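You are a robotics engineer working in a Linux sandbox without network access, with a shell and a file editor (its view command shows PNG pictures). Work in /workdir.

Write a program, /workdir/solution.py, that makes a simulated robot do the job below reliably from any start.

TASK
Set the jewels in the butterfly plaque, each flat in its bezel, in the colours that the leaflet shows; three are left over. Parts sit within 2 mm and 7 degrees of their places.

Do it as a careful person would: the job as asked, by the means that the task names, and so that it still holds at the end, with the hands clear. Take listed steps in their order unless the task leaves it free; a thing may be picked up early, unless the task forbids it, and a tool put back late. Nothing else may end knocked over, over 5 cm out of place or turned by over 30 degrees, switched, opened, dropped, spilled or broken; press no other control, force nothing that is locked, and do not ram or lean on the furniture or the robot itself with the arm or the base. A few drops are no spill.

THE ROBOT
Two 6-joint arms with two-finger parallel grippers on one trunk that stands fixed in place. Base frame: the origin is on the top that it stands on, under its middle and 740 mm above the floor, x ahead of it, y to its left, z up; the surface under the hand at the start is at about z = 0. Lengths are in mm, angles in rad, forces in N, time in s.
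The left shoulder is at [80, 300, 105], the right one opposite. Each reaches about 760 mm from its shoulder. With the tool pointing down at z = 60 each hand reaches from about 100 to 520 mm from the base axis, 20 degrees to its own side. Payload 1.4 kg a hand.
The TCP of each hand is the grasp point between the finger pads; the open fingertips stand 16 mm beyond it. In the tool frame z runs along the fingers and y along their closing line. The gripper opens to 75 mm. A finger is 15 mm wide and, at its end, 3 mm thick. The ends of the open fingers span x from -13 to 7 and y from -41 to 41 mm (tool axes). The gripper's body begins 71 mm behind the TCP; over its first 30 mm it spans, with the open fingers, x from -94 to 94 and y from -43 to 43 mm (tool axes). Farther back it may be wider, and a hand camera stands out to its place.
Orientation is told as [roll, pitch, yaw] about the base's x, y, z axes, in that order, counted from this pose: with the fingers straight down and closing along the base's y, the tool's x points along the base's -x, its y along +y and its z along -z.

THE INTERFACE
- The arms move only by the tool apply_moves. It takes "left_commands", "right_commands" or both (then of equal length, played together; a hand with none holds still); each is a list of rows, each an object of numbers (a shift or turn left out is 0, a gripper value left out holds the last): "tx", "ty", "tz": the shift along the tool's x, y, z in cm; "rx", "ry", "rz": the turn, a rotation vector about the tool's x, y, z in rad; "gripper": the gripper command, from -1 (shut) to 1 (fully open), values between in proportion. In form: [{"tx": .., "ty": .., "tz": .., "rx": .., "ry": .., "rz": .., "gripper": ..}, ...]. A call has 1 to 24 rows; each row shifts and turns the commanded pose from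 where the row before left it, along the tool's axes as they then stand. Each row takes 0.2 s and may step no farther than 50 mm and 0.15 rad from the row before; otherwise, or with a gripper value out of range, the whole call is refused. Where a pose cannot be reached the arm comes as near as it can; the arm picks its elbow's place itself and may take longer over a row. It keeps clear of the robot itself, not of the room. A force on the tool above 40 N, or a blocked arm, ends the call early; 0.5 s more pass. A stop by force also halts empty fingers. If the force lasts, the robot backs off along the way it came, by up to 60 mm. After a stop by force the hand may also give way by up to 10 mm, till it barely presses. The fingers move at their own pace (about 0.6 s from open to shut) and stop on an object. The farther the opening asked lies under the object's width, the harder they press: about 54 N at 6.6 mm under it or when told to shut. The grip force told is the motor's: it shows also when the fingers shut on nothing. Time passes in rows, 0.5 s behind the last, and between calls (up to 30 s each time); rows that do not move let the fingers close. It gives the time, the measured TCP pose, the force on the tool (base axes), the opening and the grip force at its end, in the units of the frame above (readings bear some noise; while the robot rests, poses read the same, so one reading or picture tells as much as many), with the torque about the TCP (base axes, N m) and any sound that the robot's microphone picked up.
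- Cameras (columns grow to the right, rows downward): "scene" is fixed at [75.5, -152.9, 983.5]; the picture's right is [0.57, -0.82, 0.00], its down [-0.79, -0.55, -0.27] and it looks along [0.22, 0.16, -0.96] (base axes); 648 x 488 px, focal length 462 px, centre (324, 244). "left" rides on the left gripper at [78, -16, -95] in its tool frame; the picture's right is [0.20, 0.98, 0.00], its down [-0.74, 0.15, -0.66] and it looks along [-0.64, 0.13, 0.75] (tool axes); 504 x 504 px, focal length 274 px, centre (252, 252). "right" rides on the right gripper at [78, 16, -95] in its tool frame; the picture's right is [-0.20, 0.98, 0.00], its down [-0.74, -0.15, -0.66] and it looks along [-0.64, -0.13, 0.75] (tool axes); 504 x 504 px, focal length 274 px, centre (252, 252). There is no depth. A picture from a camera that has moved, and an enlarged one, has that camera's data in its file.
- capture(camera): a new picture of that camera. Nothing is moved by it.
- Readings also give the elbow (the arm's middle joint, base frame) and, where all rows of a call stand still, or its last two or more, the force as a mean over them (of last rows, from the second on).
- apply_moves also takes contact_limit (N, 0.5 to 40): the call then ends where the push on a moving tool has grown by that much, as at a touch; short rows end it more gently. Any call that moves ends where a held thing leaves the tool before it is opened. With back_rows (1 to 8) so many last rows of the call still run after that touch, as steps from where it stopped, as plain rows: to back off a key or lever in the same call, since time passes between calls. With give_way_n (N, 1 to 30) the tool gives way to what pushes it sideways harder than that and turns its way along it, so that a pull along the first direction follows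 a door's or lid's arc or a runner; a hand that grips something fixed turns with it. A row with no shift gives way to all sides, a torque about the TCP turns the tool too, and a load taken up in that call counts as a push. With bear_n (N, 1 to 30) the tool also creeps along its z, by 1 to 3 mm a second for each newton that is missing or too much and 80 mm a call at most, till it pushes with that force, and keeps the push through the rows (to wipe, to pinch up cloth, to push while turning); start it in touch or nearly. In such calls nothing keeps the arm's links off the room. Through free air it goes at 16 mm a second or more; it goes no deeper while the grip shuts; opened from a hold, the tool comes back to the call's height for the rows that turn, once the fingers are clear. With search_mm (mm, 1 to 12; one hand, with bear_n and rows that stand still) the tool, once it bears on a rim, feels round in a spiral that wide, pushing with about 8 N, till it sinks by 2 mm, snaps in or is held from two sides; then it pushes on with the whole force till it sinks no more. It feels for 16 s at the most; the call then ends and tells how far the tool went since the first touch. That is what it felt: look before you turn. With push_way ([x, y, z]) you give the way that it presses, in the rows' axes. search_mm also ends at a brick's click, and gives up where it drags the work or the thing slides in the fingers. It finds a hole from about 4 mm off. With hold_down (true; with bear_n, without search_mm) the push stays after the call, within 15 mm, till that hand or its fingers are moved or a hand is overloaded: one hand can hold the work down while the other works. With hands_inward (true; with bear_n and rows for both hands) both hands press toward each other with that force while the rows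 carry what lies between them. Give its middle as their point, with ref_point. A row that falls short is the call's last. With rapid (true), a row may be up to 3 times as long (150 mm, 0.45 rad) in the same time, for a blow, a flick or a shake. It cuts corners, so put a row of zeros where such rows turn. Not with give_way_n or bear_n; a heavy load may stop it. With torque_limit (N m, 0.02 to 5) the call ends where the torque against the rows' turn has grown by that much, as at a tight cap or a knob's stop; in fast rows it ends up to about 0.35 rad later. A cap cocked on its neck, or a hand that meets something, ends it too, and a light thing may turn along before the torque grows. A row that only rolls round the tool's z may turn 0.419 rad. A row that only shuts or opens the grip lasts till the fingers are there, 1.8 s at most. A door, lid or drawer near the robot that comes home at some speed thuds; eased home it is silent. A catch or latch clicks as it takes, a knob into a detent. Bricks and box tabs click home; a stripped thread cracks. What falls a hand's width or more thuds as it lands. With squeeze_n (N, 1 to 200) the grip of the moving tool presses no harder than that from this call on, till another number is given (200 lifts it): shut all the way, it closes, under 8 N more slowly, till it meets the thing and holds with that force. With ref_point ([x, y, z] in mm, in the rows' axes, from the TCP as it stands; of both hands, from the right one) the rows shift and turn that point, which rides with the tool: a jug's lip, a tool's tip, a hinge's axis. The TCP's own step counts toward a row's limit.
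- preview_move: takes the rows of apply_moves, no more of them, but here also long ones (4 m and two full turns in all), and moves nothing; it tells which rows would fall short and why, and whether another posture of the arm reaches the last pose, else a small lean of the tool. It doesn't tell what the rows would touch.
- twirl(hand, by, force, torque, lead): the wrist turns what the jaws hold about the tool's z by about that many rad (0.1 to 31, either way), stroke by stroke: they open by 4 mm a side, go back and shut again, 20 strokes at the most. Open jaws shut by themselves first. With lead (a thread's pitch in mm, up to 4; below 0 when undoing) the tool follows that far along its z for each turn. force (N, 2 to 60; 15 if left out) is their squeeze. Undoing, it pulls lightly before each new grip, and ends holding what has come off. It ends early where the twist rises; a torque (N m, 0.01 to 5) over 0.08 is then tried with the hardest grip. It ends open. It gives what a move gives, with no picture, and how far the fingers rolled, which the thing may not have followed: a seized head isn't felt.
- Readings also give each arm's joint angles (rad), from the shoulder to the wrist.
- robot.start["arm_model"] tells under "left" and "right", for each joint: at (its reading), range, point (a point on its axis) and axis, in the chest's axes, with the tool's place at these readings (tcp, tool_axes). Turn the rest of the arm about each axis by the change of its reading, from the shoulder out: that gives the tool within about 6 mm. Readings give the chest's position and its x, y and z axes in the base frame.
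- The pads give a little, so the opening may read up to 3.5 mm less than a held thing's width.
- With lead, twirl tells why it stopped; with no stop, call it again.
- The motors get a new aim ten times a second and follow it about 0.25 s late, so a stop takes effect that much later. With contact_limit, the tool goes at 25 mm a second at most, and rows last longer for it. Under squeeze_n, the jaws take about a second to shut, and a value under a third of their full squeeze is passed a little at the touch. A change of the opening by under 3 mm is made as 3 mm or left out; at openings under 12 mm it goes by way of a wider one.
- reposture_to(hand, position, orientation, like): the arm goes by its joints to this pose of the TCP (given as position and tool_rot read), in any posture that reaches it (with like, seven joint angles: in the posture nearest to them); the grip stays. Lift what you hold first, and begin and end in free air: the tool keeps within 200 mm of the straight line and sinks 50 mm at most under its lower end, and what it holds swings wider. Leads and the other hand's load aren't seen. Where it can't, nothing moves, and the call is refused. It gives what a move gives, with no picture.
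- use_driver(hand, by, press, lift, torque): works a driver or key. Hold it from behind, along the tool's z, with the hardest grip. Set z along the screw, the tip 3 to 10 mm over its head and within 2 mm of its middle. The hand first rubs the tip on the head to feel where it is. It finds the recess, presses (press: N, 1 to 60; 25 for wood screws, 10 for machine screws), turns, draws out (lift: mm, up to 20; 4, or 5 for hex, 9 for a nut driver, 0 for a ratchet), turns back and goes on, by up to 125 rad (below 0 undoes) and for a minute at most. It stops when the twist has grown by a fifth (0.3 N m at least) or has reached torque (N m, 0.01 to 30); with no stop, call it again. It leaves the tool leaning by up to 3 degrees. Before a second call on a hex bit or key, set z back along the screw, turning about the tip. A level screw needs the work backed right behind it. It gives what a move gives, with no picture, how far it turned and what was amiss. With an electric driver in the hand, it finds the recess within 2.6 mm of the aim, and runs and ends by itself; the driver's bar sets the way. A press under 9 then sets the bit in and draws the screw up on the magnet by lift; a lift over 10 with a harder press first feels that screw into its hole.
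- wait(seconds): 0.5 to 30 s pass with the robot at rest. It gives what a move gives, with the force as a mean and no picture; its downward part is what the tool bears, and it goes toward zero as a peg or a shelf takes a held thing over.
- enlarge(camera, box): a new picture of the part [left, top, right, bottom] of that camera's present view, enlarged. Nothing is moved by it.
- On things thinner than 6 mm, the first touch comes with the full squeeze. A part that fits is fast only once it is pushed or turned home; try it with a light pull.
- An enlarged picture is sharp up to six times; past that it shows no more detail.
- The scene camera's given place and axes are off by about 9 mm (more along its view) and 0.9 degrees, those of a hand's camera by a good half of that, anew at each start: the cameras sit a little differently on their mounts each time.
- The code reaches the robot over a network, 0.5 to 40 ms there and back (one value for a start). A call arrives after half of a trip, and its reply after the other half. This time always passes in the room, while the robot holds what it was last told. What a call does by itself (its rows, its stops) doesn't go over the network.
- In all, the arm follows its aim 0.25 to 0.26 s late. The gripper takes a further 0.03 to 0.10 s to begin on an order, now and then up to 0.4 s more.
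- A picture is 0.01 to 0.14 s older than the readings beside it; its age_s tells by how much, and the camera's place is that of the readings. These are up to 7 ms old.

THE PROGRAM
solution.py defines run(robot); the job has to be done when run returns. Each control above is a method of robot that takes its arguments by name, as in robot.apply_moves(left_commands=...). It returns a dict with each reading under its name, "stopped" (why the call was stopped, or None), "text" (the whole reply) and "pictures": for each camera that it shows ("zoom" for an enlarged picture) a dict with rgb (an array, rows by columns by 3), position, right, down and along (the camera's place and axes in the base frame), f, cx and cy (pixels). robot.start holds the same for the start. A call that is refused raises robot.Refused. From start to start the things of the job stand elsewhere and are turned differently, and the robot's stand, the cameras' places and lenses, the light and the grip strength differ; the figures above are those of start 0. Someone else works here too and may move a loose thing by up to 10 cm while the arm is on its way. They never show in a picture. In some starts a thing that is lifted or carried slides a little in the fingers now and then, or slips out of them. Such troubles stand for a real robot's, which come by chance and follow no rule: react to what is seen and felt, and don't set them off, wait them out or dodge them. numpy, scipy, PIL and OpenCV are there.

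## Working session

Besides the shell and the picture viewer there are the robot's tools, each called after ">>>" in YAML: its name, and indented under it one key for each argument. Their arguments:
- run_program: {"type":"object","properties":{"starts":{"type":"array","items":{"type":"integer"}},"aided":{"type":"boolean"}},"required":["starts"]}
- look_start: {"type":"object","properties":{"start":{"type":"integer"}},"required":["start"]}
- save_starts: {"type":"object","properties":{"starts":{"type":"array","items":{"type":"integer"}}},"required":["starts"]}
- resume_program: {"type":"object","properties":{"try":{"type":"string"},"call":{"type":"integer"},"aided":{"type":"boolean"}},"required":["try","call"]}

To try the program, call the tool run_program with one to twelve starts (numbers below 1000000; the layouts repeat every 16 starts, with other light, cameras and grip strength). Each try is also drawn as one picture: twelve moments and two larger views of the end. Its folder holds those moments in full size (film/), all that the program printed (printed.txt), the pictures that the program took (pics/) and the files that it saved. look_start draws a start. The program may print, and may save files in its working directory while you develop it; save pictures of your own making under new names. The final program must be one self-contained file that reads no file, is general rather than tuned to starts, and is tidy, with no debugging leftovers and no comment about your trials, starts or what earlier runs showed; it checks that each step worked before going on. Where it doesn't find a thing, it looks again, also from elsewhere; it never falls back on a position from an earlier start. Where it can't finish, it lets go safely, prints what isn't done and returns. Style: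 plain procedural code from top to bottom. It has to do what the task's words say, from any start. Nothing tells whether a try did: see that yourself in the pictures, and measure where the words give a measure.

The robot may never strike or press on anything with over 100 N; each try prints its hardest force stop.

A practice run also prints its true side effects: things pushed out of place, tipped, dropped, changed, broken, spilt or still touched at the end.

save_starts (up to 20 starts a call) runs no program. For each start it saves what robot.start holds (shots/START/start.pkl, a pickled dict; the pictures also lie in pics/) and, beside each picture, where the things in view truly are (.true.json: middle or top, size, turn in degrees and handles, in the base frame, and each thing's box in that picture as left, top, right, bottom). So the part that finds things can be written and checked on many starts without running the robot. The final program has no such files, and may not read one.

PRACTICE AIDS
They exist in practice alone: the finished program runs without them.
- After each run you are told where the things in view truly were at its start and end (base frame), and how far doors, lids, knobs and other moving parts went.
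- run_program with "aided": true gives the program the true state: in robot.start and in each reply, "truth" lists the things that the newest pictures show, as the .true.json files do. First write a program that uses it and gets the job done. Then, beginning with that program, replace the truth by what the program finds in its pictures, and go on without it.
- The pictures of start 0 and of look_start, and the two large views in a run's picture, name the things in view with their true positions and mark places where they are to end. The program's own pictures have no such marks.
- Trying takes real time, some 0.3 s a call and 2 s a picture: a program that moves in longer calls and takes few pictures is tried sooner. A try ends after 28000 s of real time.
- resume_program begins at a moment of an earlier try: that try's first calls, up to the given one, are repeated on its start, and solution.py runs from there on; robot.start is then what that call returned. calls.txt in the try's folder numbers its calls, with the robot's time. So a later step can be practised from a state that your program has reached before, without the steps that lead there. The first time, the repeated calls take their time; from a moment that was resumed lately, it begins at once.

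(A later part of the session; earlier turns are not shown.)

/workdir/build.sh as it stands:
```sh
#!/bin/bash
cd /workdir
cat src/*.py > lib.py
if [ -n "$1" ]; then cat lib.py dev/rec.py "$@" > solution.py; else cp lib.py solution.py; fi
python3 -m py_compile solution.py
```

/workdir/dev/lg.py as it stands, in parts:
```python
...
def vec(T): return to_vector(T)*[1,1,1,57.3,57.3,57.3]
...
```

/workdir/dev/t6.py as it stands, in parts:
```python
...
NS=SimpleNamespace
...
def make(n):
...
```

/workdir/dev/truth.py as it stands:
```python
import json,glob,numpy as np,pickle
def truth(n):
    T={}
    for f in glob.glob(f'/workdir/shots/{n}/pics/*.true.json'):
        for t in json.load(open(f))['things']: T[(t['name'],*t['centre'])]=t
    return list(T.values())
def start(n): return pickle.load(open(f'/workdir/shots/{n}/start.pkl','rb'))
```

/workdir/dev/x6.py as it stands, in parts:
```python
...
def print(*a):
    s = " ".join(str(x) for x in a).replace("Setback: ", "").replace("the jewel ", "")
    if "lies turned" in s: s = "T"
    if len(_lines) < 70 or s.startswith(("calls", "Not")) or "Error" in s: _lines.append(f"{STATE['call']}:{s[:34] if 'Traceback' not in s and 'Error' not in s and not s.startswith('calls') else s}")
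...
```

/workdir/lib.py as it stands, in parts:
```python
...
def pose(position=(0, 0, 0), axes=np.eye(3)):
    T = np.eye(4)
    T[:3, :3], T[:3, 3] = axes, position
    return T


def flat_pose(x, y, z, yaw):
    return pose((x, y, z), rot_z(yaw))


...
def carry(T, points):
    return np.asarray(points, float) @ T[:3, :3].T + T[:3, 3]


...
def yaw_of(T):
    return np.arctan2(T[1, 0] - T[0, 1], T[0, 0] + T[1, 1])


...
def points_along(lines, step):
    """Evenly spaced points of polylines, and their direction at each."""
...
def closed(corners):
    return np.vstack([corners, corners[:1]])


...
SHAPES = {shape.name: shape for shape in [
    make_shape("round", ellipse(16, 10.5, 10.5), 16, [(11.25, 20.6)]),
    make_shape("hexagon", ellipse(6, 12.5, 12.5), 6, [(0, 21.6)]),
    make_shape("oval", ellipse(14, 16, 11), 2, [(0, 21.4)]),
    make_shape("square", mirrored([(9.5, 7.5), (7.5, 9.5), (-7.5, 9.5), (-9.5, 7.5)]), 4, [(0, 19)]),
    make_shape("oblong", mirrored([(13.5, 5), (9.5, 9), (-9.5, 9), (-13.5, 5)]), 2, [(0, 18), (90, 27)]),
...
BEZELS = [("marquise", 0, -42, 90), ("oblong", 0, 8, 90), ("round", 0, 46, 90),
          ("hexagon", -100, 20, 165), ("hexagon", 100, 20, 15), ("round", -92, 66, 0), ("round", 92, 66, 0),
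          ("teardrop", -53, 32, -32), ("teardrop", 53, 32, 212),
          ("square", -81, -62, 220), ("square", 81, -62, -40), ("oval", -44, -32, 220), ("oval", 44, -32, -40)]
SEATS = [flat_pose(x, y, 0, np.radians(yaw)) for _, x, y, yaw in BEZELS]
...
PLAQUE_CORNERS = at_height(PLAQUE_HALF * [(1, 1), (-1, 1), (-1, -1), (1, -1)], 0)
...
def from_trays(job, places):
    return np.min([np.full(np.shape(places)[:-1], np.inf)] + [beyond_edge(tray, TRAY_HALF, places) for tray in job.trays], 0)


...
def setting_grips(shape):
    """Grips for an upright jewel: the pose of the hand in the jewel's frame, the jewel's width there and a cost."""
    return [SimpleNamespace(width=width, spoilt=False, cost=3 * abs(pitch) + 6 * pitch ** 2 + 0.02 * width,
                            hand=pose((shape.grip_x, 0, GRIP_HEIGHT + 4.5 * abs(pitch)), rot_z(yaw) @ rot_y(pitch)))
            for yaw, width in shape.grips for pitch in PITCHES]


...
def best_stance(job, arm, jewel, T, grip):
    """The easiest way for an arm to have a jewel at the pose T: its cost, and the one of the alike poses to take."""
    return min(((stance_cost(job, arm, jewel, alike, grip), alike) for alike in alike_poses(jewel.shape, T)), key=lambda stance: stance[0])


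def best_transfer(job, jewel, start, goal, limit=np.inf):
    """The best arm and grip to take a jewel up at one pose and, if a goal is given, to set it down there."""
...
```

>>> run_program:
  starts: [46,47,48,49,51,55,61,62,63,65,67,76]

```text
start 46: the program ran to its end; ended at 603 s after 545 calls; force stops 0; side effects: none; picture: runs/027_start46/film.png
truly, at the start (base frame, mm): butterfly plaque middle [250.0, -89.0, 12.0], turned 160.0 degrees; yellow round jewel middle [311.0, 145.0, 12.0], turned 1.0 degrees; red oblong jewel middle [220.0, -343.0, 12.0], turned 3.0 degrees; blue marquise jewel middle [289.0, -408.0, 12.0], turned 14.0 degrees; purple teardrop jewel middle [225.0, -411.0, 12.0], turned -13.0 degrees; teal hexagon jewel middle [286.0, -340.0, 12.0], turned 23.0 degrees; green oval jewel middle [300.0, 212.0, 12.0], turned 22.0 degrees; orange square jewel middle [235.0, 201.0, 12.0], turned 11.0 degrees; purple teardrop jewel middle [420.0, -334.0, 12.0], turned 25.0 degrees; teal hexagon jewel middle [421.0, -402.0, 12.0], turned 36.0 degrees; green oval jewel middle [376.0, 156.0, 12.0], turned -11.0 degrees; orange square jewel middle [352.0, -337.0, 12.0], turned 6.0 degrees; blue round jewel middle [365.0, 223.0, 12.0], turned 9.0 degrees; green teardrop jewel middle [357.0, -405.0, 12.0], turned 9.0 degrees; jewel tray middle [321.0, -373.0, 5.0], turned -88.0 degrees; jewel tray middle [273.0, 173.0, 5.0], turned -80.0 degrees
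truly, at the end (base frame, mm): butterfly plaque middle [250.0, -89.0, 12.0], turned 160.0 degrees; yellow round jewel middle [234.0, -132.0, 28.0], turned 70.0 degrees; red oblong jewel middle [248.0, -97.0, 28.0], turned -110.0 degrees; blue marquise jewel middle [265.0, -50.0, 28.0], turned 70.0 degrees; purple teardrop jewel middle [195.0, -99.0, 28.0], turned 12.0 degrees; pink round jewel middle [314.0, -183.0, 28.0], turned -156.0 degrees; teal hexagon jewel middle [337.0, -142.0, 28.0], turned 85.0 degrees; green oval jewel middle [302.0, -75.0, 28.0], turned -161.0 degrees; orange square jewel middle [196.0, -3.0, 28.0], turned -61.0 degrees; purple teardrop jewel middle [285.0, -133.0, 28.0], turned 128.0 degrees; pink round jewel middle [141.0, -118.0, 28.0], turned 2.0 degrees; teal hexagon jewel middle [150.0, -73.0, 28.0], turned 115.0 degrees; green oval jewel middle [220.0, -44.0, 28.0], turned -61.0 degrees; green teardrop jewel middle [357.0, -405.0, 12.0], turned 9.0 degrees; jewel tray middle [321.0, -373.0, 5.0], turned -88.0 degrees; blue round jewel middle [365.0, 223.0, 12.0], turned 9.0 degrees
545 calls 545 robot time 603.2 real 1145 cpu 71

start 47: the program ran to its end; ended at 783 s after 680 calls; force stops 0; side effects: none; picture: runs/027_start47/film.png
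truly, at the start (base frame, mm): butterfly plaque middle [277.0, 221.0, 12.0], turned 16.0 degrees; yellow round jewel middle [299.0, 463.0, 12.0], turned -17.0 degrees; red oblong jewel middle [196.0, -52.0, 12.0], turned 17.0 degrees; blue marquise jewel middle [278.0, -100.0, 12.0], turned 27.0 degrees; purple teardrop jewel middle [216.0, -118.0, 12.0], turned 0.0 degrees; pink round jewel middle [233.0, 472.0, 12.0], turned -33.0 degrees; teal hexagon jewel middle [259.0, -34.0, 12.0], turned 36.0 degrees; green oval jewel middle [308.0, 530.0, 12.0], turned 4.0 degrees; orange square jewel middle [242.0, 539.0, 12.0], turned -7.0 degrees; purple teardrop jewel middle [388.0, 3.0, 12.0], turned 38.0 degrees; pink round jewel middle [177.0, 548.0, 12.0], turned -4.0 degrees; teal hexagon jewel middle [405.0, -64.0, 12.0], turned 49.0 degrees; green oval jewel middle [364.0, 454.0, 12.0], turned -29.0 degrees; orange square jewel middle [323.0, -16.0, 12.0], turned 20.0 degrees; pink oval jewel middle [168.0, 481.0, 12.0], turned -18.0 degrees; jewel tray middle [271.0, 501.0, 5.0], turned -98.0 degrees
truly, at the end (base frame, mm): butterfly plaque middle [277.0, 221.0, 12.0], turned 16.0 degrees; yellow round jewel middle [264.0, 265.0, 28.0], turned -96.0 degrees; red oblong jewel middle [275.0, 229.0, 28.0], turned 106.0 degrees; blue marquise jewel middle [289.0, 181.0, 28.0], turned -74.0 degrees; purple teardrop jewel middle [315.0, 263.0, 28.0], turned -131.0 degrees; pink round jewel middle [170.0, 259.0, 28.0], turned -74.0 degrees; teal hexagon jewel middle [176.0, 212.0, 28.0], turned 122.0 degrees; green oval jewel middle [244.0, 178.0, 28.0], turned -123.0 degrees; orange square jewel middle [217.0, 139.0, 28.0], turned -124.0 degrees; purple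 teardrop jewel middle [223.0, 236.0, 28.0], turned -15.0 degrees; pink round jewel middle [347.0, 310.0, 28.0], turned -74.0 degrees; teal hexagon jewel middle [368.0, 269.0, 28.0], turned 91.0 degrees; green oval jewel middle [328.0, 203.0, 28.0], turned -24.0 degrees; orange square jewel middle [372.0, 185.0, 28.0], turned -23.0 degrees; pink oval jewel middle [168.0, 481.0, 12.0], turned -18.0 degrees; jewel tray middle [271.0, 501.0, 5.0], turned -98.0 degrees
680 calls 680 robot time 783.3 real 1351 cpu 77

start 48: the program ran to its end; ended at 724 s after 593 calls; force stops 0; side effects: none; picture: runs/027_start48/film.png
truly, at the start (base frame, mm): butterfly plaque middle [329.0, 122.0, 12.0], turned -17.0 degrees; yellow round jewel middle [328.0, 346.0, 12.0], turned -22.0 degrees; red oblong jewel middle [195.0, -167.0, 12.0], turned 6.0 degrees; blue marquise jewel middle [267.0, -229.0, 12.0], turned 17.0 degrees; purple teardrop jewel middle [203.0, -235.0, 12.0], turned -10.0 degrees; pink round jewel middle [263.0, 360.0, 12.0], turned -38.0 degrees; teal hexagon jewel middle [261.0, -161.0, 12.0], turned 26.0 degrees; green oval jewel middle [342.0, 413.0, 12.0], turned 0.0 degrees; orange square jewel middle [278.0, 427.0, 12.0], turned -12.0 degrees; purple teardrop jewel middle [394.0, -148.0, 12.0], turned 28.0 degrees; teal hexagon jewel middle [399.0, -216.0, 12.0], turned 39.0 degrees; green oval jewel middle [392.0, 332.0, 12.0], turned -33.0 degrees; orange square jewel middle [327.0, -155.0, 12.0], turned 9.0 degrees; green teardrop jewel middle [335.0, -222.0, 12.0], turned 12.0 degrees; blue round jewel middle [407.0, 398.0, 12.0], turned -14.0 degrees; jewel tray middle [303.0, 386.0, 5.0], turned -102.0 degrees
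truly, at the end (base frame, mm): butterfly plaque middle [329.0, 122.0, 12.0], turned -17.0 degrees; yellow round jewel middle [342.0, 166.0, 28.0], turned -107.0 degrees; red oblong jewel middle [331.0, 129.0, 28.0], turned 73.0 degrees; blue marquise jewel middle [317.0, 82.0, 28.0], turned -107.0 degrees; purple teardrop jewel middle [384.0, 136.0, 28.0], turned -165.0 degrees; pink round jewel middle [436.0, 158.0, 28.0], turned -107.0 degrees; teal hexagon jewel middle [239.0, 169.0, 28.0], turned 88.0 degrees; green oval jewel middle [277.0, 104.0, 28.0], turned 23.0 degrees; orange square jewel middle [234.0, 86.0, 28.0], turned -67.0 degrees; purple teardrop jewel middle [291.0, 164.0, 28.0], turned -48.0 degrees; pink round jewel middle [259.0, 211.0, 28.0], turned -39.0 degrees; teal hexagon jewel middle [431.0, 113.0, 28.0], turned 58.0 degrees; green oval jewel middle [362.0, 78.0, 28.0], turned -57.0 degrees; orange square jewel middle [389.0, 40.0, 28.0], turned 34.0 degrees; green teardrop jewel middle [335.0, -222.0, 12.0], turned 12.0 degrees; jewel tray middle [303.0, 386.0, 5.0], turned -102.0 degrees
93 Setback: the jewel is not where it was
593 calls 593 robot time 723.5 real 1329 cpu 116

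start 49: the program ran to its end; ended at 616 s after 578 calls; force stops 0; side effects: none; picture: runs/027_start49/film.png
truly, at the start (base frame, mm): butterfly plaque middle [336.0, 9.0, 12.0], turned 85.0 degrees; yellow round jewel middle [372.0, 282.0, 12.0], turned -1.0 degrees; red oblong jewel middle [191.0, -295.0, 12.0], turned 21.0 degrees; blue marquise jewel middle [277.0, -336.0, 12.0], turned 31.0 degrees; pink round jewel middle [307.0, 272.0, 12.0], turned -17.0 degrees; teal hexagon jewel middle [253.0, -272.0, 12.0], turned 40.0 degrees; green oval jewel middle [362.0, 349.0, 12.0], turned 20.0 degrees; orange square jewel middle [297.0, 339.0, 12.0], turned 9.0 degrees; purple teardrop jewel middle [379.0, -226.0, 12.0], turned 42.0 degrees; pink round jewel middle [231.0, 330.0, 12.0], turned 12.0 degrees; teal hexagon jewel middle [401.0, -291.0, 12.0], turned 54.0 degrees; green oval jewel middle [437.0, 291.0, 12.0], turned -12.0 degrees; orange square jewel middle [316.0, -250.0, 12.0], turned 24.0 degrees; blue round jewel middle [427.0, 359.0, 12.0], turned 7.0 degrees; jewel tray middle [334.0, 310.0, 5.0], turned -82.0 degrees; green teardrop jewel middle [340.0, -313.0, 12.0], turned 26.0 degrees
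truly, at the end (base frame, mm): butterfly plaque middle [336.0, 9.0, 12.0], turned 85.0 degrees; yellow round jewel middle [289.0, 13.0, 28.0], turned -27.0 degrees; red oblong jewel middle [327.0, 10.0, 28.0], turned 175.0 degrees; blue marquise jewel middle [377.0, 6.0, 28.0], turned -5.0 degrees; purple teardrop jewel middle [310.0, 60.0, 28.0], turned -63.0 degrees; pink round jewel middle [262.0, -77.0, 28.0], turned -5.0 degrees; teal hexagon jewel middle [307.0, -89.0, 28.0], turned 70.0 degrees; green oval jewel middle [364.0, -38.0, 28.0], turned -55.0 degrees; orange square jewel middle [404.0, 85.0, 28.0], turned -45.0 degrees; purple teardrop jewel middle [303.0, -36.0, 28.0], turned 53.0 degrees; pink round jewel middle [277.0, 106.0, 28.0], turned -95.0 degrees; teal hexagon jewel middle [324.0, 110.0, 28.0], turned 100.0 degrees; green oval jewel middle [371.0, 50.0, 28.0], turned 45.0 degrees; orange square jewel middle [391.0, -77.0, 28.0], turned -55.0 degrees; green teardrop jewel middle [340.0, -313.0, 12.0], turned 26.0 degrees; jewel tray middle [334.0, 310.0, 5.0], turned -82.0 degrees
578 calls 578 robot time 616.0 real 1217 cpu 75

start 51: the program ran to its end; ended at 600 s after 547 calls; force stops 0; side effects: none; picture: runs/027_start51/film.png
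truly, at the start (base frame, mm): butterfly plaque middle [240.0, 63.0, 12.0], turned -84.0 degrees; yellow round jewel middle [318.0, 273.0, 12.0], turned -9.0 degrees; red oblong jewel middle [192.0, -168.0, 12.0], turned -2.0 degrees; blue marquise jewel middle [254.0, -239.0, 12.0], turned 9.0 degrees; purple teardrop jewel middle [190.0, -236.0, 12.0], turned -19.0 degrees; pink round jewel middle [252.0, 273.0, 12.0], turned -25.0 degrees; teal hexagon jewel middle [258.0, -171.0, 12.0], turned 17.0 degrees; green oval jewel middle [317.0, 341.0, 12.0], turned 13.0 degrees; orange square jewel middle [251.0, 341.0, 12.0], turned 1.0 degrees; purple teardrop jewel middle [391.0, -177.0, 12.0], turned 19.0 degrees; pink round jewel middle [185.0, 340.0, 12.0], turned 4.0 degrees; teal hexagon jewel middle [386.0, -245.0, 12.0], turned 31.0 degrees; green oval jewel middle [384.0, 274.0, 12.0], turned -20.0 degrees; orange square jewel middle [324.0, -174.0, 12.0], turned 1.0 degrees; blue round jewel middle [383.0, 342.0, 12.0], turned -1.0 degrees; green teardrop jewel middle [322.0, -242.0, 12.0], turned 4.0 degrees
truly, at the end (base frame, mm): butterfly plaque middle [240.0, 63.0, 12.0], turned -84.0 degrees; yellow round jewel middle [285.0, 67.0, 28.0], turned -39.0 degrees; red oblong jewel middle [247.0, 64.0, 28.0], turned 6.0 degrees; blue marquise jewel middle [198.0, 59.0, 28.0], turned 6.0 degrees; purple teardrop jewel middle [274.0, 17.0, 28.0], turned 128.0 degrees; pink round jewel middle [296.0, 161.0, 28.0], turned -85.0 degrees; teal hexagon jewel middle [249.0, 164.0, 28.0], turned 81.0 degrees; green oval jewel middle [203.0, 104.0, 28.0], turned -45.0 degrees; orange square jewel middle [170.0, 137.0, 28.0], turned 136.0 degrees; purple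 teardrop jewel middle [263.0, 114.0, 28.0], turned -116.0 degrees; pink round jewel middle [314.0, -22.0, 28.0], turned 73.0 degrees; teal hexagon jewel middle [269.0, -35.0, 28.0], turned 51.0 degrees; green oval jewel middle [212.0, 16.0, 28.0], turned -124.0 degrees; orange square jewel middle [186.0, -24.0, 28.0], turned 56.0 degrees; green teardrop jewel middle [322.0, -242.0, 12.0], turned 4.0 degrees; jewel tray middle [289.0, -207.0, 5.0], turned -93.0 degrees
547 calls 547 robot time 600.1 real 1141 cpu 74

start 55: the program ran to its end; ended at 623 s after 544 calls; force stops 0; side effects: none; picture: runs/027_start55/film.png
truly, at the start (base frame, mm): butterfly plaque middle [224.0, -10.0, 12.0], turned 18.0 degrees; yellow round jewel middle [335.0, 297.0, 12.0], turned 20.0 degrees; red oblong jewel middle [184.0, -213.0, 12.0], turned 0.0 degrees; blue marquise jewel middle [249.0, -282.0, 12.0], turned 10.0 degrees; purple teardrop jewel middle [184.0, -281.0, 12.0], turned -17.0 degrees; pink round jewel middle [278.0, 265.0, 12.0], turned 4.0 degrees; teal hexagon jewel middle [250.0, -214.0, 12.0], turned 19.0 degrees; green oval jewel middle [302.0, 356.0, 12.0], turned 41.0 degrees; orange square jewel middle [244.0, 324.0, 12.0], turned 30.0 degrees; purple teardrop jewel middle [384.0, -216.0, 12.0], turned 21.0 degrees; pink round jewel middle [187.0, 292.0, 12.0], turned 33.0 degrees; teal hexagon jewel middle [381.0, -285.0, 12.0], turned 32.0 degrees; green oval jewel middle [393.0, 329.0, 12.0], turned 8.0 degrees; orange square jewel middle [316.0, -216.0, 12.0], turned 3.0 degrees; green teardrop jewel middle [316.0, -283.0, 12.0], turned 5.0 degrees; blue round jewel middle [360.0, 388.0, 12.0], turned 28.0 degrees
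truly, at the end (base frame, mm): butterfly plaque middle [224.0, -10.0, 12.0], turned 18.0 degrees; yellow round jewel middle [209.0, 33.0, 28.0], turned -49.0 degrees; red oblong jewel middle [221.0, -3.0, 28.0], turned -72.0 degrees; blue marquise jewel middle [236.0, -50.0, 28.0], turned 108.0 degrees; purple teardrop jewel middle [168.0, 3.0, 28.0], turned -14.0 degrees; pink round jewel middle [116.0, 24.0, 28.0], turned -72.0 degrees; teal hexagon jewel middle [122.0, -22.0, 28.0], turned 3.0 degrees; green oval jewel middle [192.0, -54.0, 28.0], turned -122.0 degrees; orange square jewel middle [319.0, -44.0, 28.0], turned 68.0 degrees; purple teardrop jewel middle [260.0, 33.0, 28.0], turned -130.0 degrees; pink round jewel middle [290.0, 81.0, 28.0], turned 108.0 degrees; teal hexagon jewel middle [312.0, 40.0, 28.0], turned 33.0 degrees; green oval jewel middle [275.0, -27.0, 28.0], turned -22.0 degrees; orange square jewel middle [165.0, -94.0, 28.0], turned 58.0 degrees; jewel tray middle [290.0, 310.0, 5.0], turned -61.0 degrees; green teardrop jewel middle [316.0, -283.0, 12.0], turned 5.0 degrees
544 calls 544 robot time 623.0 real 1188 cpu 73

start 61: the program ran to its end; ended at 622 s after 564 calls; force stops 0; side effects: none; picture: runs/027_start61/film.png
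truly, at the start (base frame, mm): butterfly plaque middle [352.0, 217.0, 12.0], turned -86.0 degrees; yellow round jewel middle [333.0, 442.0, 12.0], turned -19.0 degrees; red oblong jewel middle [135.0, -74.0, 12.0], turned 20.0 degrees; blue marquise jewel middle [220.0, -116.0, 12.0], turned 31.0 degrees; purple teardrop jewel middle [159.0, -138.0, 12.0], turned 4.0 degrees; pink round jewel middle [268.0, 453.0, 12.0], turned -35.0 degrees; teal hexagon jewel middle [197.0, -52.0, 12.0], turned 40.0 degrees; green oval jewel middle [344.0, 509.0, 12.0], turned 3.0 degrees; orange square jewel middle [279.0, 520.0, 12.0], turned -9.0 degrees; purple teardrop jewel middle [323.0, -7.0, 12.0], turned 42.0 degrees; pink round jewel middle [214.0, 530.0, 12.0], turned -6.0 degrees; teal hexagon jewel middle [344.0, -73.0, 12.0], turned 53.0 degrees; green oval jewel middle [398.0, 431.0, 12.0], turned -30.0 degrees; orange square jewel middle [259.0, -30.0, 12.0], turned 23.0 degrees; pink oval jewel middle [203.0, 463.0, 12.0], turned -20.0 degrees; jewel tray middle [306.0, 481.0, 5.0], turned -99.0 degrees
truly, at the end (base frame, mm): butterfly plaque middle [352.0, 217.0, 12.0], turned -86.0 degrees; yellow round jewel middle [397.0, 220.0, 28.0], turned -41.0 degrees; red oblong jewel middle [360.0, 218.0, 28.0], turned -175.0 degrees; blue marquise jewel middle [310.0, 214.0, 28.0], turned 5.0 degrees; purple teardrop jewel middle [385.0, 171.0, 28.0], turned 126.0 degrees; pink round jewel middle [411.0, 313.0, 28.0], turned -130.0 degrees; teal hexagon jewel middle [364.0, 318.0, 28.0], turned 139.0 degrees; green oval jewel middle [317.0, 258.0, 28.0], turned -46.0 degrees; orange square jewel middle [284.0, 292.0, 28.0], turned -136.0 degrees; purple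 teardrop jewel middle [377.0, 268.0, 28.0], turned -118.0 degrees; pink round jewel middle [425.0, 130.0, 28.0], turned -153.0 degrees; teal hexagon jewel middle [379.0, 119.0, 28.0], turned -70.0 degrees; green oval jewel middle [323.0, 170.0, 28.0], turned 54.0 degrees; orange square jewel middle [296.0, 131.0, 28.0], turned -36.0 degrees; pink oval jewel middle [203.0, 463.0, 12.0], turned -20.0 degrees; jewel tray middle [306.0, 481.0, 5.0], turned -99.0 degrees
241 Setback: the left arm stopped: stopped in row 3 (left hand): the held thing left the tool; the commanded pose is now the measured one
411 Setback: the left arm stopped: stopped in row 7 (left hand): the held thing left the tool; the commanded pose is now the measured one
564 calls 564 robot time 621.6 real 1158 cpu 77

start 62: the program ran to its end; ended at 593 s after 524 calls; force stops 0; side effects: none; picture: runs/027_start62/film.png
truly, at the start (base frame, mm): butterfly plaque middle [250.0, -89.0, 12.0], turned 160.0 degrees; yellow round jewel middle [311.0, 145.0, 12.0], turned 1.0 degrees; red oblong jewel middle [220.0, -343.0, 12.0], turned 3.0 degrees; blue marquise jewel middle [289.0, -408.0, 12.0], turned 14.0 degrees; purple teardrop jewel middle [225.0, -411.0, 12.0], turned -13.0 degrees; pink round jewel middle [246.0, 134.0, 12.0], turned -16.0 degrees; teal hexagon jewel middle [286.0, -340.0, 12.0], turned 23.0 degrees; green oval jewel middle [300.0, 212.0, 12.0], turned 22.0 degrees; orange square jewel middle [235.0, 201.0, 12.0], turned 11.0 degrees; purple teardrop jewel middle [420.0, -334.0, 12.0], turned 25.0 degrees; pink round jewel middle [170.0, 189.0, 12.0], turned 13.0 degrees; teal hexagon jewel middle [421.0, -402.0, 12.0], turned 36.0 degrees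; green oval jewel middle [376.0, 156.0, 12.0], turned -11.0 degrees; orange square jewel middle [352.0, -337.0, 12.0], turned 6.0 degrees; blue round jewel middle [365.0, 223.0, 12.0], turned 9.0 degrees; green teardrop jewel middle [357.0, -405.0, 12.0], turned 9.0 degrees
truly, at the end (base frame, mm): butterfly plaque middle [250.0, -89.0, 12.0], turned 160.0 degrees; yellow round jewel middle [235.0, -132.0, 28.0], turned 70.0 degrees; red oblong jewel middle [248.0, -96.0, 28.0], turned 70.0 degrees; blue marquise jewel middle [265.0, -49.0, 28.0], turned 70.0 degrees; purple teardrop jewel middle [194.0, -100.0, 28.0], turned 11.0 degrees; pink round jewel middle [313.0, -183.0, 28.0], turned -155.0 degrees; teal hexagon jewel middle [337.0, -143.0, 28.0], turned 85.0 degrees; green oval jewel middle [302.0, -74.0, 28.0], turned -161.0 degrees; orange square jewel middle [196.0, -3.0, 28.0], turned -61.0 degrees; purple teardrop jewel middle [285.0, -133.0, 28.0], turned 128.0 degrees; pink round jewel middle [141.0, -119.0, 28.0], turned 2.0 degrees; teal hexagon jewel middle [149.0, -73.0, 28.0], turned 115.0 degrees; green oval jewel middle [220.0, -43.0, 28.0], turned -60.0 degrees; orange square jewel middle [348.0, -59.0, 28.0], turned 20.0 degrees; green teardrop jewel middle [357.0, -405.0, 12.0], turned 9.0 degrees; jewel tray middle [321.0, -373.0, 5.0], turned -88.0 degrees
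524 calls 524 robot time 592.8 real 1119 cpu 63

start 63: the program ran to its end; ended at 682 s after 585 calls; force stops 0; side effects: none; picture: runs/027_start63/film.png
truly, at the start (base frame, mm): butterfly plaque middle [277.0, 221.0, 12.0], turned 16.0 degrees; yellow round jewel middle [299.0, 463.0, 12.0], turned -17.0 degrees; red oblong jewel middle [196.0, -52.0, 12.0], turned 17.0 degrees; blue marquise jewel middle [278.0, -100.0, 12.0], turned 27.0 degrees; purple teardrop jewel middle [216.0, -118.0, 12.0], turned 0.0 degrees; pink round jewel middle [233.0, 472.0, 12.0], turned -33.0 degrees; teal hexagon jewel middle [259.0, -34.0, 12.0], turned 36.0 degrees; green oval jewel middle [308.0, 530.0, 12.0], turned 4.0 degrees; orange square jewel middle [242.0, 539.0, 12.0], turned -7.0 degrees; purple teardrop jewel middle [388.0, 3.0, 12.0], turned 38.0 degrees; pink round jewel middle [177.0, 548.0, 12.0], turned -4.0 degrees; teal hexagon jewel middle [405.0, -64.0, 12.0], turned 49.0 degrees; green oval jewel middle [364.0, 454.0, 12.0], turned -29.0 degrees; orange square jewel middle [323.0, -16.0, 12.0], turned 20.0 degrees; pink oval jewel middle [168.0, 481.0, 12.0], turned -18.0 degrees; jewel tray middle [271.0, 501.0, 5.0], turned -98.0 degrees
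truly, at the end (base frame, mm): butterfly plaque middle [277.0, 221.0, 12.0], turned 16.0 degrees; yellow round jewel middle [264.0, 265.0, 28.0], turned -96.0 degrees; red oblong jewel middle [275.0, 229.0, 28.0], turned 106.0 degrees; blue marquise jewel middle [289.0, 181.0, 28.0], turned -74.0 degrees; purple teardrop jewel middle [316.0, 263.0, 28.0], turned -132.0 degrees; pink round jewel middle [347.0, 310.0, 28.0], turned -164.0 degrees; teal hexagon jewel middle [176.0, 212.0, 28.0], turned 62.0 degrees; green oval jewel middle [244.0, 179.0, 28.0], turned -124.0 degrees; orange square jewel middle [217.0, 139.0, 28.0], turned -124.0 degrees; purple teardrop jewel middle [223.0, 236.0, 28.0], turned -16.0 degrees; pink round jewel middle [170.0, 259.0, 28.0], turned 129.0 degrees; teal hexagon jewel middle [368.0, 269.0, 28.0], turned 91.0 degrees; green oval jewel middle [328.0, 203.0, 28.0], turned -24.0 degrees; orange square jewel middle [373.0, 184.0, 28.0], turned -24.0 degrees; pink oval jewel middle [168.0, 481.0, 12.0], turned -18.0 degrees; jewel tray middle [271.0, 501.0, 5.0], turned -98.0 degrees
585 calls 585 robot time 681.7 real 1250 cpu 107

start 65: the program ran to its end; ended at 587 s after 548 calls; force stops 0; side effects: none; picture: runs/027_start65/film.png
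truly, at the start (base frame, mm): butterfly plaque middle [336.0, 9.0, 12.0], turned 85.0 degrees; yellow round jewel middle [372.0, 282.0, 12.0], turned -1.0 degrees; red oblong jewel middle [191.0, -295.0, 12.0], turned 21.0 degrees; blue marquise jewel middle [277.0, -336.0, 12.0], turned 31.0 degrees; purple teardrop jewel middle [216.0, -359.0, 12.0], turned 4.0 degrees; pink round jewel middle [307.0, 272.0, 12.0], turned -17.0 degrees; teal hexagon jewel middle [253.0, -272.0, 12.0], turned 40.0 degrees; green oval jewel middle [362.0, 349.0, 12.0], turned 20.0 degrees; orange square jewel middle [297.0, 339.0, 12.0], turned 9.0 degrees; purple teardrop jewel middle [379.0, -226.0, 12.0], turned 42.0 degrees; pink round jewel middle [231.0, 330.0, 12.0], turned 12.0 degrees; teal hexagon jewel middle [401.0, -291.0, 12.0], turned 54.0 degrees; green oval jewel middle [437.0, 291.0, 12.0], turned -12.0 degrees; orange square jewel middle [316.0, -250.0, 12.0], turned 24.0 degrees; blue round jewel middle [427.0, 359.0, 12.0], turned 7.0 degrees; jewel tray middle [334.0, 310.0, 5.0], turned -82.0 degrees
truly, at the end (base frame, mm): butterfly plaque middle [336.0, 9.0, 12.0], turned 85.0 degrees; yellow round jewel middle [290.0, 13.0, 28.0], turned -27.0 degrees; red oblong jewel middle [327.0, 9.0, 28.0], turned 175.0 degrees; blue marquise jewel middle [377.0, 6.0, 28.0], turned -4.0 degrees; purple teardrop jewel middle [310.0, 60.0, 28.0], turned -63.0 degrees; pink round jewel middle [262.0, -77.0, 28.0], turned -140.0 degrees; teal hexagon jewel middle [307.0, -89.0, 28.0], turned 70.0 degrees; green oval jewel middle [363.0, -38.0, 28.0], turned -55.0 degrees; orange square jewel middle [404.0, 84.0, 28.0], turned -45.0 degrees; purple teardrop jewel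 middle [302.0, -37.0, 28.0], turned 53.0 degrees; pink round jewel middle [278.0, 106.0, 28.0], turned -95.0 degrees; teal hexagon jewel middle [324.0, 110.0, 28.0], turned 100.0 degrees; green oval jewel middle [371.0, 50.0, 28.0], turned 45.0 degrees; orange square jewel middle [390.0, -77.0, 28.0], turned -55.0 degrees; green teardrop jewel middle [340.0, -313.0, 12.0], turned 26.0 degrees; jewel tray middle [334.0, 310.0, 5.0], turned -82.0 degrees
548 calls 548 robot time 587.2 real 1154 cpu 68

start 67: the program ran to its end; ended at 618 s after 575 calls; force stops 0; side effects: none; picture: runs/027_start67/film.png
truly, at the start (base frame, mm): butterfly plaque middle [240.0, 63.0, 12.0], turned -84.0 degrees; yellow round jewel middle [318.0, 273.0, 12.0], turned -9.0 degrees; red oblong jewel middle [192.0, -168.0, 12.0], turned -2.0 degrees; blue marquise jewel middle [254.0, -239.0, 12.0], turned 9.0 degrees; purple teardrop jewel middle [190.0, -236.0, 12.0], turned -19.0 degrees; pink round jewel middle [252.0, 273.0, 12.0], turned -25.0 degrees; teal hexagon jewel middle [258.0, -171.0, 12.0], turned 17.0 degrees; green oval jewel middle [317.0, 341.0, 12.0], turned 13.0 degrees; orange square jewel middle [251.0, 341.0, 12.0], turned 1.0 degrees; purple teardrop jewel middle [391.0, -177.0, 12.0], turned 19.0 degrees; pink round jewel middle [185.0, 340.0, 12.0], turned 4.0 degrees; teal hexagon jewel middle [386.0, -245.0, 12.0], turned 31.0 degrees; green oval jewel middle [384.0, 274.0, 12.0], turned -20.0 degrees; orange square jewel middle [324.0, -174.0, 12.0], turned 1.0 degrees; blue round jewel middle [383.0, 342.0, 12.0], turned -1.0 degrees; green teardrop jewel middle [322.0, -242.0, 12.0], turned 4.0 degrees
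truly, at the end (base frame, mm): butterfly plaque middle [240.0, 63.0, 12.0], turned -84.0 degrees; yellow round jewel middle [286.0, 68.0, 28.0], turned -39.0 degrees; red oblong jewel middle [247.0, 64.0, 28.0], turned 6.0 degrees; blue marquise jewel middle [197.0, 59.0, 28.0], turned 6.0 degrees; purple teardrop jewel middle [274.0, 18.0, 28.0], turned 128.0 degrees; pink round jewel middle [296.0, 161.0, 28.0], turned -84.0 degrees; teal hexagon jewel middle [249.0, 164.0, 28.0], turned 81.0 degrees; green oval jewel middle [203.0, 104.0, 28.0], turned -45.0 degrees; orange square jewel middle [170.0, 137.0, 28.0], turned 136.0 degrees; purple teardrop jewel middle [264.0, 114.0, 28.0], turned -117.0 degrees; pink round jewel middle [315.0, -22.0, 28.0], turned -107.0 degrees; teal hexagon jewel middle [270.0, -35.0, 28.0], turned 51.0 degrees; green oval jewel middle [213.0, 16.0, 28.0], turned -124.0 degrees; orange square jewel middle [186.0, -24.0, 28.0], turned 56.0 degrees; green teardrop jewel middle [322.0, -242.0, 12.0], turned 4.0 degrees; jewel tray middle [289.0, -207.0, 5.0], turned -93.0 degrees
575 calls 575 robot time 618.0 real 1216 cpu 75

start 76: the program ran to its end; ended at 639 s after 563 calls; force stops 0; side effects: none; picture: runs/027_start76/film.png
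truly, at the start (base frame, mm): butterfly plaque middle [291.0, -73.0, 12.0], turned -11.0 degrees; yellow round jewel middle [372.0, 177.0, 12.0], turned -11.0 degrees; red oblong jewel middle [346.0, -336.0, 12.0], turned 3.0 degrees; blue marquise jewel middle [414.0, -401.0, 12.0], turned 14.0 degrees; purple teardrop jewel middle [350.0, -404.0, 12.0], turned -13.0 degrees; pink round jewel middle [306.0, 179.0, 12.0], turned -27.0 degrees; teal hexagon jewel middle [412.0, -333.0, 12.0], turned 22.0 degrees; green oval jewel middle [374.0, 245.0, 12.0], turned 10.0 degrees; orange square jewel middle [308.0, 247.0, 12.0], turned -1.0 degrees; purple teardrop jewel middle [545.0, -328.0, 12.0], turned 24.0 degrees; pink round jewel middle [242.0, 249.0, 12.0], turned 2.0 degrees; teal hexagon jewel middle [546.0, -396.0, 12.0], turned 36.0 degrees; green oval jewel middle [438.0, 175.0, 12.0], turned -22.0 degrees; orange square jewel middle [478.0, -331.0, 12.0], turned 6.0 degrees; blue round jewel middle [440.0, 243.0, 12.0], turned -3.0 degrees; jewel tray middle [446.0, -366.0, 5.0], turned -88.0 degrees
truly, at the end (base frame, mm): butterfly plaque middle [291.0, -74.0, 12.0], turned -11.0 degrees; yellow round jewel middle [300.0, -29.0, 28.0], turned -101.0 degrees; red oblong jewel middle [293.0, -66.0, 28.0], turned 79.0 degrees; blue marquise jewel middle [283.0, -115.0, 28.0], turned 79.0 degrees; purple teardrop jewel middle [249.0, -36.0, 28.0], turned -43.0 degrees; pink round jewel middle [395.0, -26.0, 28.0], turned 57.0 degrees; teal hexagon jewel middle [197.0, -35.0, 28.0], turned 34.0 degrees; green oval jewel middle [242.0, -97.0, 28.0], turned 29.0 degrees; orange square jewel middle [359.0, -150.0, 28.0], turned -51.0 degrees; purple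 teardrop jewel middle [344.0, -54.0, 28.0], turned -158.0 degrees; pink round jewel middle [213.0, 9.0, 28.0], turned -101.0 degrees; teal hexagon jewel middle [393.0, -73.0, 28.0], turned 124.0 degrees; green oval jewel middle [328.0, -113.0, 28.0], turned -51.0 degrees; orange square jewel middle [200.0, -119.0, 28.0], turned 120.0 degrees; jewel tray middle [340.0, 212.0, 5.0], turned -92.0 degrees; blue round jewel middle [440.0, 243.0, 12.0], turned -3.0 degrees
563 calls 563 robot time 639.1 real 1179 cpu 92
```

```bash
cd /workdir && cp -r src tmp/src_run027 && cd dev && python tr.py 27/61 236 252 | cut -c1-130 | grep -v '^left\|^right'; python tr.py 27/61 407 420 | cut -c1-130 | grep -v '^left\|^right'; python -c "
import cv2
im=cv2.imread('/workdir/runs/027_start46/film.png');print(im.shape);h=im.shape[0];cv2.imwrite('/workdir/tmp/b.png',im[int(h*0.55):])"
```

```text
236     plaque [-0.3  0.1 -0.2 -0.   0.  -0.1] 
237     held [  0.8   0.3  -5.2   0.5  -0.2 -11.3]
238     jewel round top 0.47 [-0.0, -0.0, 0.0, -0.1, 0.1, 0.1]
238     off [-1.2 -2.3 37.9 -0.4 -0.1  0.3] [ 2.6 37.9 38. ]
238   move l [407.8 313.5  43. ] err [-0.3 -0.   2.6] [-0.  -0.1 -0.1] droop [-6.  2. -1. -4. -0.  4.] F [-1.  0. -0.]
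239   move l [407.8 313.5  43. ] err [-0.5  0.2  1. ] [-0.  0.  0.] droop [-6.  3. -1. -5. -0.  3.] F [1. 1. 0.]
240 move the left arm stopped: stopped in row 3 (left hand): the held thing left the tool; the commanded pose is now the measured 
241 STOP stopped in row 3 (left hand): the held thing left the tool; the commanded pose is now the measured one t: 270.2
righ
241   move l [407.2 314.9  62. ] err [ 0.7 -0.4 -5.5] [-0.3  0.3 -0. ] droop [ -7. -20.  -6.   4.   6.   4.] F [-0.  0. -1.]
242 fingers 75.0 -> 74.8 
243 fingers 75.0 -> 75.1 
244   move l [294.9 310.1 209.9] err [-3.  -0.4  3.4] [-0.1 -1.   0.1] droop [-7. -7. -9.  4.  8.  4.] F [0. 0. 0.]
246 identify left [402. 314.  31.] -2 ('round', array([ 410.,  315., -107.]))
247     jewel hexagon top 0.07 [0.9, -0.4, 2.1, -0.6, -4.8, -3.1]
247     jewel round top 0.37 [6.8, -0.2, -1.7, 0.1, -0.7, -1.2]
247     jewel square top 0.11 [0.7, -2.4, 2.9, -0.4, 2.1, 7.7]
247     tumbled round whole 0.70 [7.1, 1.1, -10.1, 0.5, 0.3, -106.5]
247 PICK  
247 fingers 75.0 -> 74.8 
248   move l [409.5 315.   62. ] err [ 0.2 -1.5  2.4] [ 0.  -0.3  0. ] droop [-5. -6. -8.  4.  8.  3.] F [-1.  0. -1.]
249 identify left [410. 315.  29.] -2 ('round', array([409., 316.,   6.]))
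250     jewel hexagon top 0.19 [3.4, -2.1, -3.9, -0.6, 8.1, -1.3]
250     jewel round top 0.47 [4.4, 2.5, -2.1, 0.1, -0.5, 5.8]
250     jewel square top 0.21 [0.9, 1.3, -1.1, 3.1, 9.5, 1.9]
250 fingers 36.6 -> 35.9 
251   move l [409.  316.3  44.1] err [ 1.2 -1.3  2.1] [-0.1 -0.  -0. ] droop [-4. -6. -5.  1.  8.  2.] F [ 1. -0.  0.]
252   move l [409.  316.3  44.1] err [ 0.5 -0.5  0.7] [-0.1 -0.   0.2] droop [-4. -6. -4.  1.  8.  1.] F [1. 0. 0.]
407   move l [262.4 -29.7  25.2] err [-0.4  0.6 -2.5] [-0.   0.3  0.1] droop [-1.  7. -2. -0.  7.  3.] F [0. 0. 0.]
408     held [-0.4  0.2 -5.8  0.5 -0.1  0.1]
409     jewel square top 0.70 [-0.4, 0.2, 0.4, 0.5, -0.1, 0.1]
409 SET_IN_BEZEL  the left arm stopped: stopped in row 7 (left hand): the held thing left the tool; the commanded pose is now the 
409   move l [261.9 -29.2  62. ] err [ 0.9  0.  -1.1] [-0.  -0.1 -0.1] droop [-2.  7. -3.  1.  7.  5.] F [-0.  0.  1.]
410 move the left arm stopped: stopped in row 7 (left hand): the held thing left the tool; the commanded pose is now the measured 
411 STOP stopped in row 7 (left hand): the held thing left the tool; the commanded pose is now the measured one t: 454.1
411 fingers 75.0 -> 74.8 
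412 fingers 75.0 -> 75.1 
413   move l [235.7 174.9 174.4] err [ 1.   1.6 -2. ] [0.5 0.7 0.5] droop [-2.  5. -3.  1.  5.  3.] F [-0. -0. -1.]
415 identify left [367. 220.  31.] 20 None
416     tumbled square whole 0.50 [-9.9, 0.7, -8.5, -12.1, -3.5, -176.0]
416 identify left [300. 101.  31.] 22 ('square', array([302., 100.,  47.]))
417     jewel square top 0.65 [0.4, -2.7, -3.2, -0.3, -0.5, 1.8]
417     jewel round top 0.13 [1.2, -0.3, 1.2, -1.3, -3.4, 2.2]
417     jewel hexagon top 0.24 [1.2, -4.0, -6.9, 1.2, 2.9, -0.4]
417 identify left [393. 309.  31.] 30 None
418     tumbled square whole 0.42 [9.3, 3.7, 5.7, 125.2, -75.0, -14.3]
418 identify left [365. 175.  31.] 30 None
419     jewel marquise top 0.18 [-1.2, -3.7, 2.2, -3.6, 4.2, 1.6]
419     tumbled square whole 0.40 [11.5, -8.5, 6.7, 91.4, -125.1, -11.6]
419     tumbled square whole 0.38 [12.5, -7.1, 8.4, -12.3, -172.1, 39.9]
419 identify left [406. 138.  31.] 27 None
420     tumbled square whole 0.43 [7.7, -1.3, 8.2, -52.2, -159.8, 4.0]
420 PICK  
420 fingers 75.0 -> 74.8 
(1000, 1280, 3)
```

View /workdir/tmp/b.png

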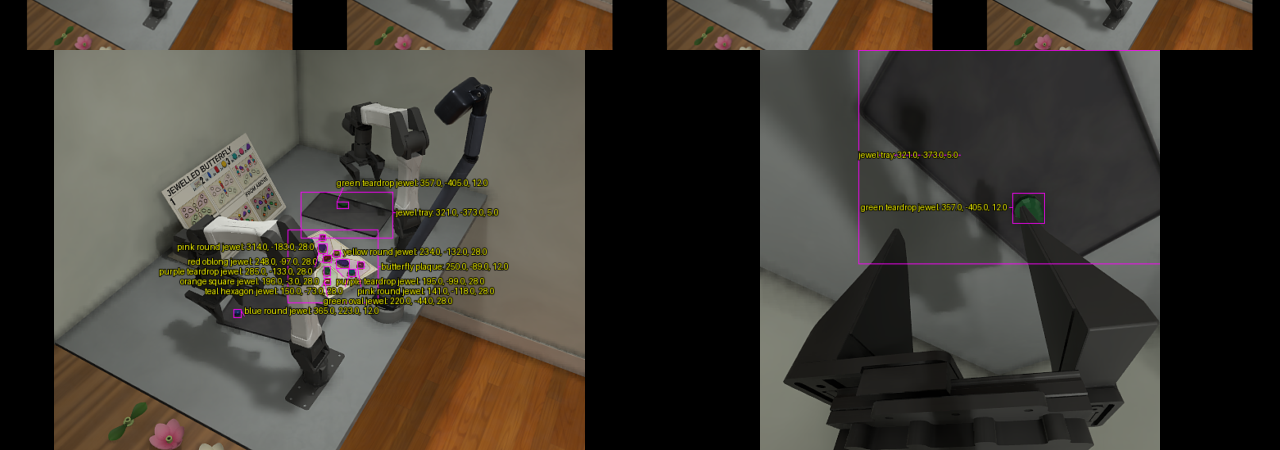

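```bash
cd /workdir/dev && cat > t34.py <<'E'
from t6 import *
rng=np.random.default_rng(int(sys.argv[1]));bad=0;N=0
for n in range(16):
  for k in range(int(sys.argv[2])):
    job=make(n);P0=job.plaque
    for _ in range(100):
        a=rng.uniform(0,6.28);d=rng.uniform(30,100);job.plaque=flat_pose(P0[0,3]+d*np.cos(a),P0[1,3]+d*np.sin(a),20,yaw_of(P0)+rng.uniform(-.3,.3))
        edge=points_along([closed(carry(job.plaque,PLAQUE_CORNERS))],10)[0]
        if from_trays(job,edge).min()>3 and edge[:,0].min()>60 and edge[:,0].max()<P0[0,3]+225: break
    else: continue
    out=[];N+=1
    for i in range(13):
        j=NS(shape=SHAPES[BEZELS[i][0]],seat=None,pose=job.plaque@SEATS[i])
        c=min(best_stance(job,arm,j,j.pose,g)[0] for arm in job.arms for g in setting_grips(j.shape))
        c2=best_transfer(job,j,job.trays[0]@pose((0,0,4)),None,0).cost
        if c>3: out.append((i,j.pose[:2,3].round().tolist(),round(float(c),1)))
        j.seat=i;job.jewels.append(j)
    if out: print(n,vec(job.plaque)[[0,1,5]].round(),out);bad+=1
print(bad,N)
E
timeout 550 python t34.py 0 8
```

```text
8 [241. 186.   1.] [(5, [148.0, 250.0], inf)]
8 [216. 257. -10.] [(3, [121.0, 294.0], inf), (5, [137.0, 338.0], inf), (7, [169.0, 298.0], inf)]
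8 [250. 223.  -0.] [(3, [151.0, 243.0], inf), (5, [159.0, 289.0], inf)]
15 [254. 242.  27.] [(5, [142.0, 259.0], inf)]
4 128
```

```bash
cd /workdir && ./build.sh && python - <<'E'
import ast,re,collections
s=open('solution.py').read();t=ast.parse(s)
names=collections.Counter(n.id for n in ast.walk(t) if isinstance(n,ast.Name) and isinstance(n.ctx,ast.Load))
defs=[n.name for n in t.body if isinstance(n,(ast.FunctionDef,ast.ClassDef))]+[x.id for n in t.body if isinstance(n,ast.Assign) for x in ast.walk(n) if isinstance(x,ast.Name) and isinstance(x.ctx,ast.Store)]
print('unused',[d for d in defs if not names[d]])
for f in t.body:
    if isinstance(f,ast.FunctionDef):
        used={n.id for n in ast.walk(f) if isinstance(n,ast.Name) and isinstance(n.ctx,ast.Load)}
        u=[a.arg for a in f.args.args if a.arg not in used]+[n.id for n in ast.walk(f) if isinstance(n,ast.Name) and isinstance(n.ctx,ast.Store) and n.id not in used and n.id!='_']
        if u: print(f.name,u)
print(len(s.splitlines()),sum(len(l)>120 for l in s.splitlines()))
E
python -c "import black" 2>&1|tail -1; awk 'length>120{print FILENAME":"FNR": "length}' src/*.py | tr '\n' ' ' | sed 's/src\///g'
```

```text
unused ['run', '_']
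1726 52
ModuleNotFoundError: No module named 'black'
10_models.py:153: 124 10_models.py:213: 133 10_models.py:216: 125 20_pictures.py:115: 123 30_plaque.py:21: 126 30_plaque.py:35: 122 30_plaque.py:47: 136 30_plaque.py:76: 125 30_plaque.py:80: 128 40_jewels.py:28: 124 40_jewels.py:65: 127 40_jewels.py:77: 126 40_jewels.py:84: 127 40_jewels.py:100: 133 40_jewels.py:116: 135 40_jewels.py:126: 127 40_jewels.py:135: 138 40_jewels.py:151: 122 40_jewels.py:160: 125 40_jewels.py:170: 137 40_jewels.py:192: 133 50_arms.py:23: 123 50_arms.py:50: 130 50_arms.py:113: 122 50_arms.py:153: 123 50_arms.py:155: 123 60_calibration.py:96: 123 60_calibration.py:108: 127 60_calibration.py:118: 122 60_calibration.py:142: 129 60_calibration.py:169: 122 65_leaflet.py:5: 121 65_leaflet.py:40: 131 70_survey.py:6: 123 70_survey.py:14: 125 70_survey.py:36: 131 70_survey.py:51: 138 70_survey.py:65: 137 70_survey.py:74: 128 70_survey.py:161: 132 80_planning.py:7: 121 80_planning.py:26: 125 80_planning.py:35: 133 80_planning.py:54: 138 80_planning.py:56: 135 80_planning.py:82: 139 80_planning.py:103: 123 80_planning.py:134: 121 85_handling.py:20: 124 85_handling.py:23: 130 85_handling.py:54: 122 90_job.py:90: 121 
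```

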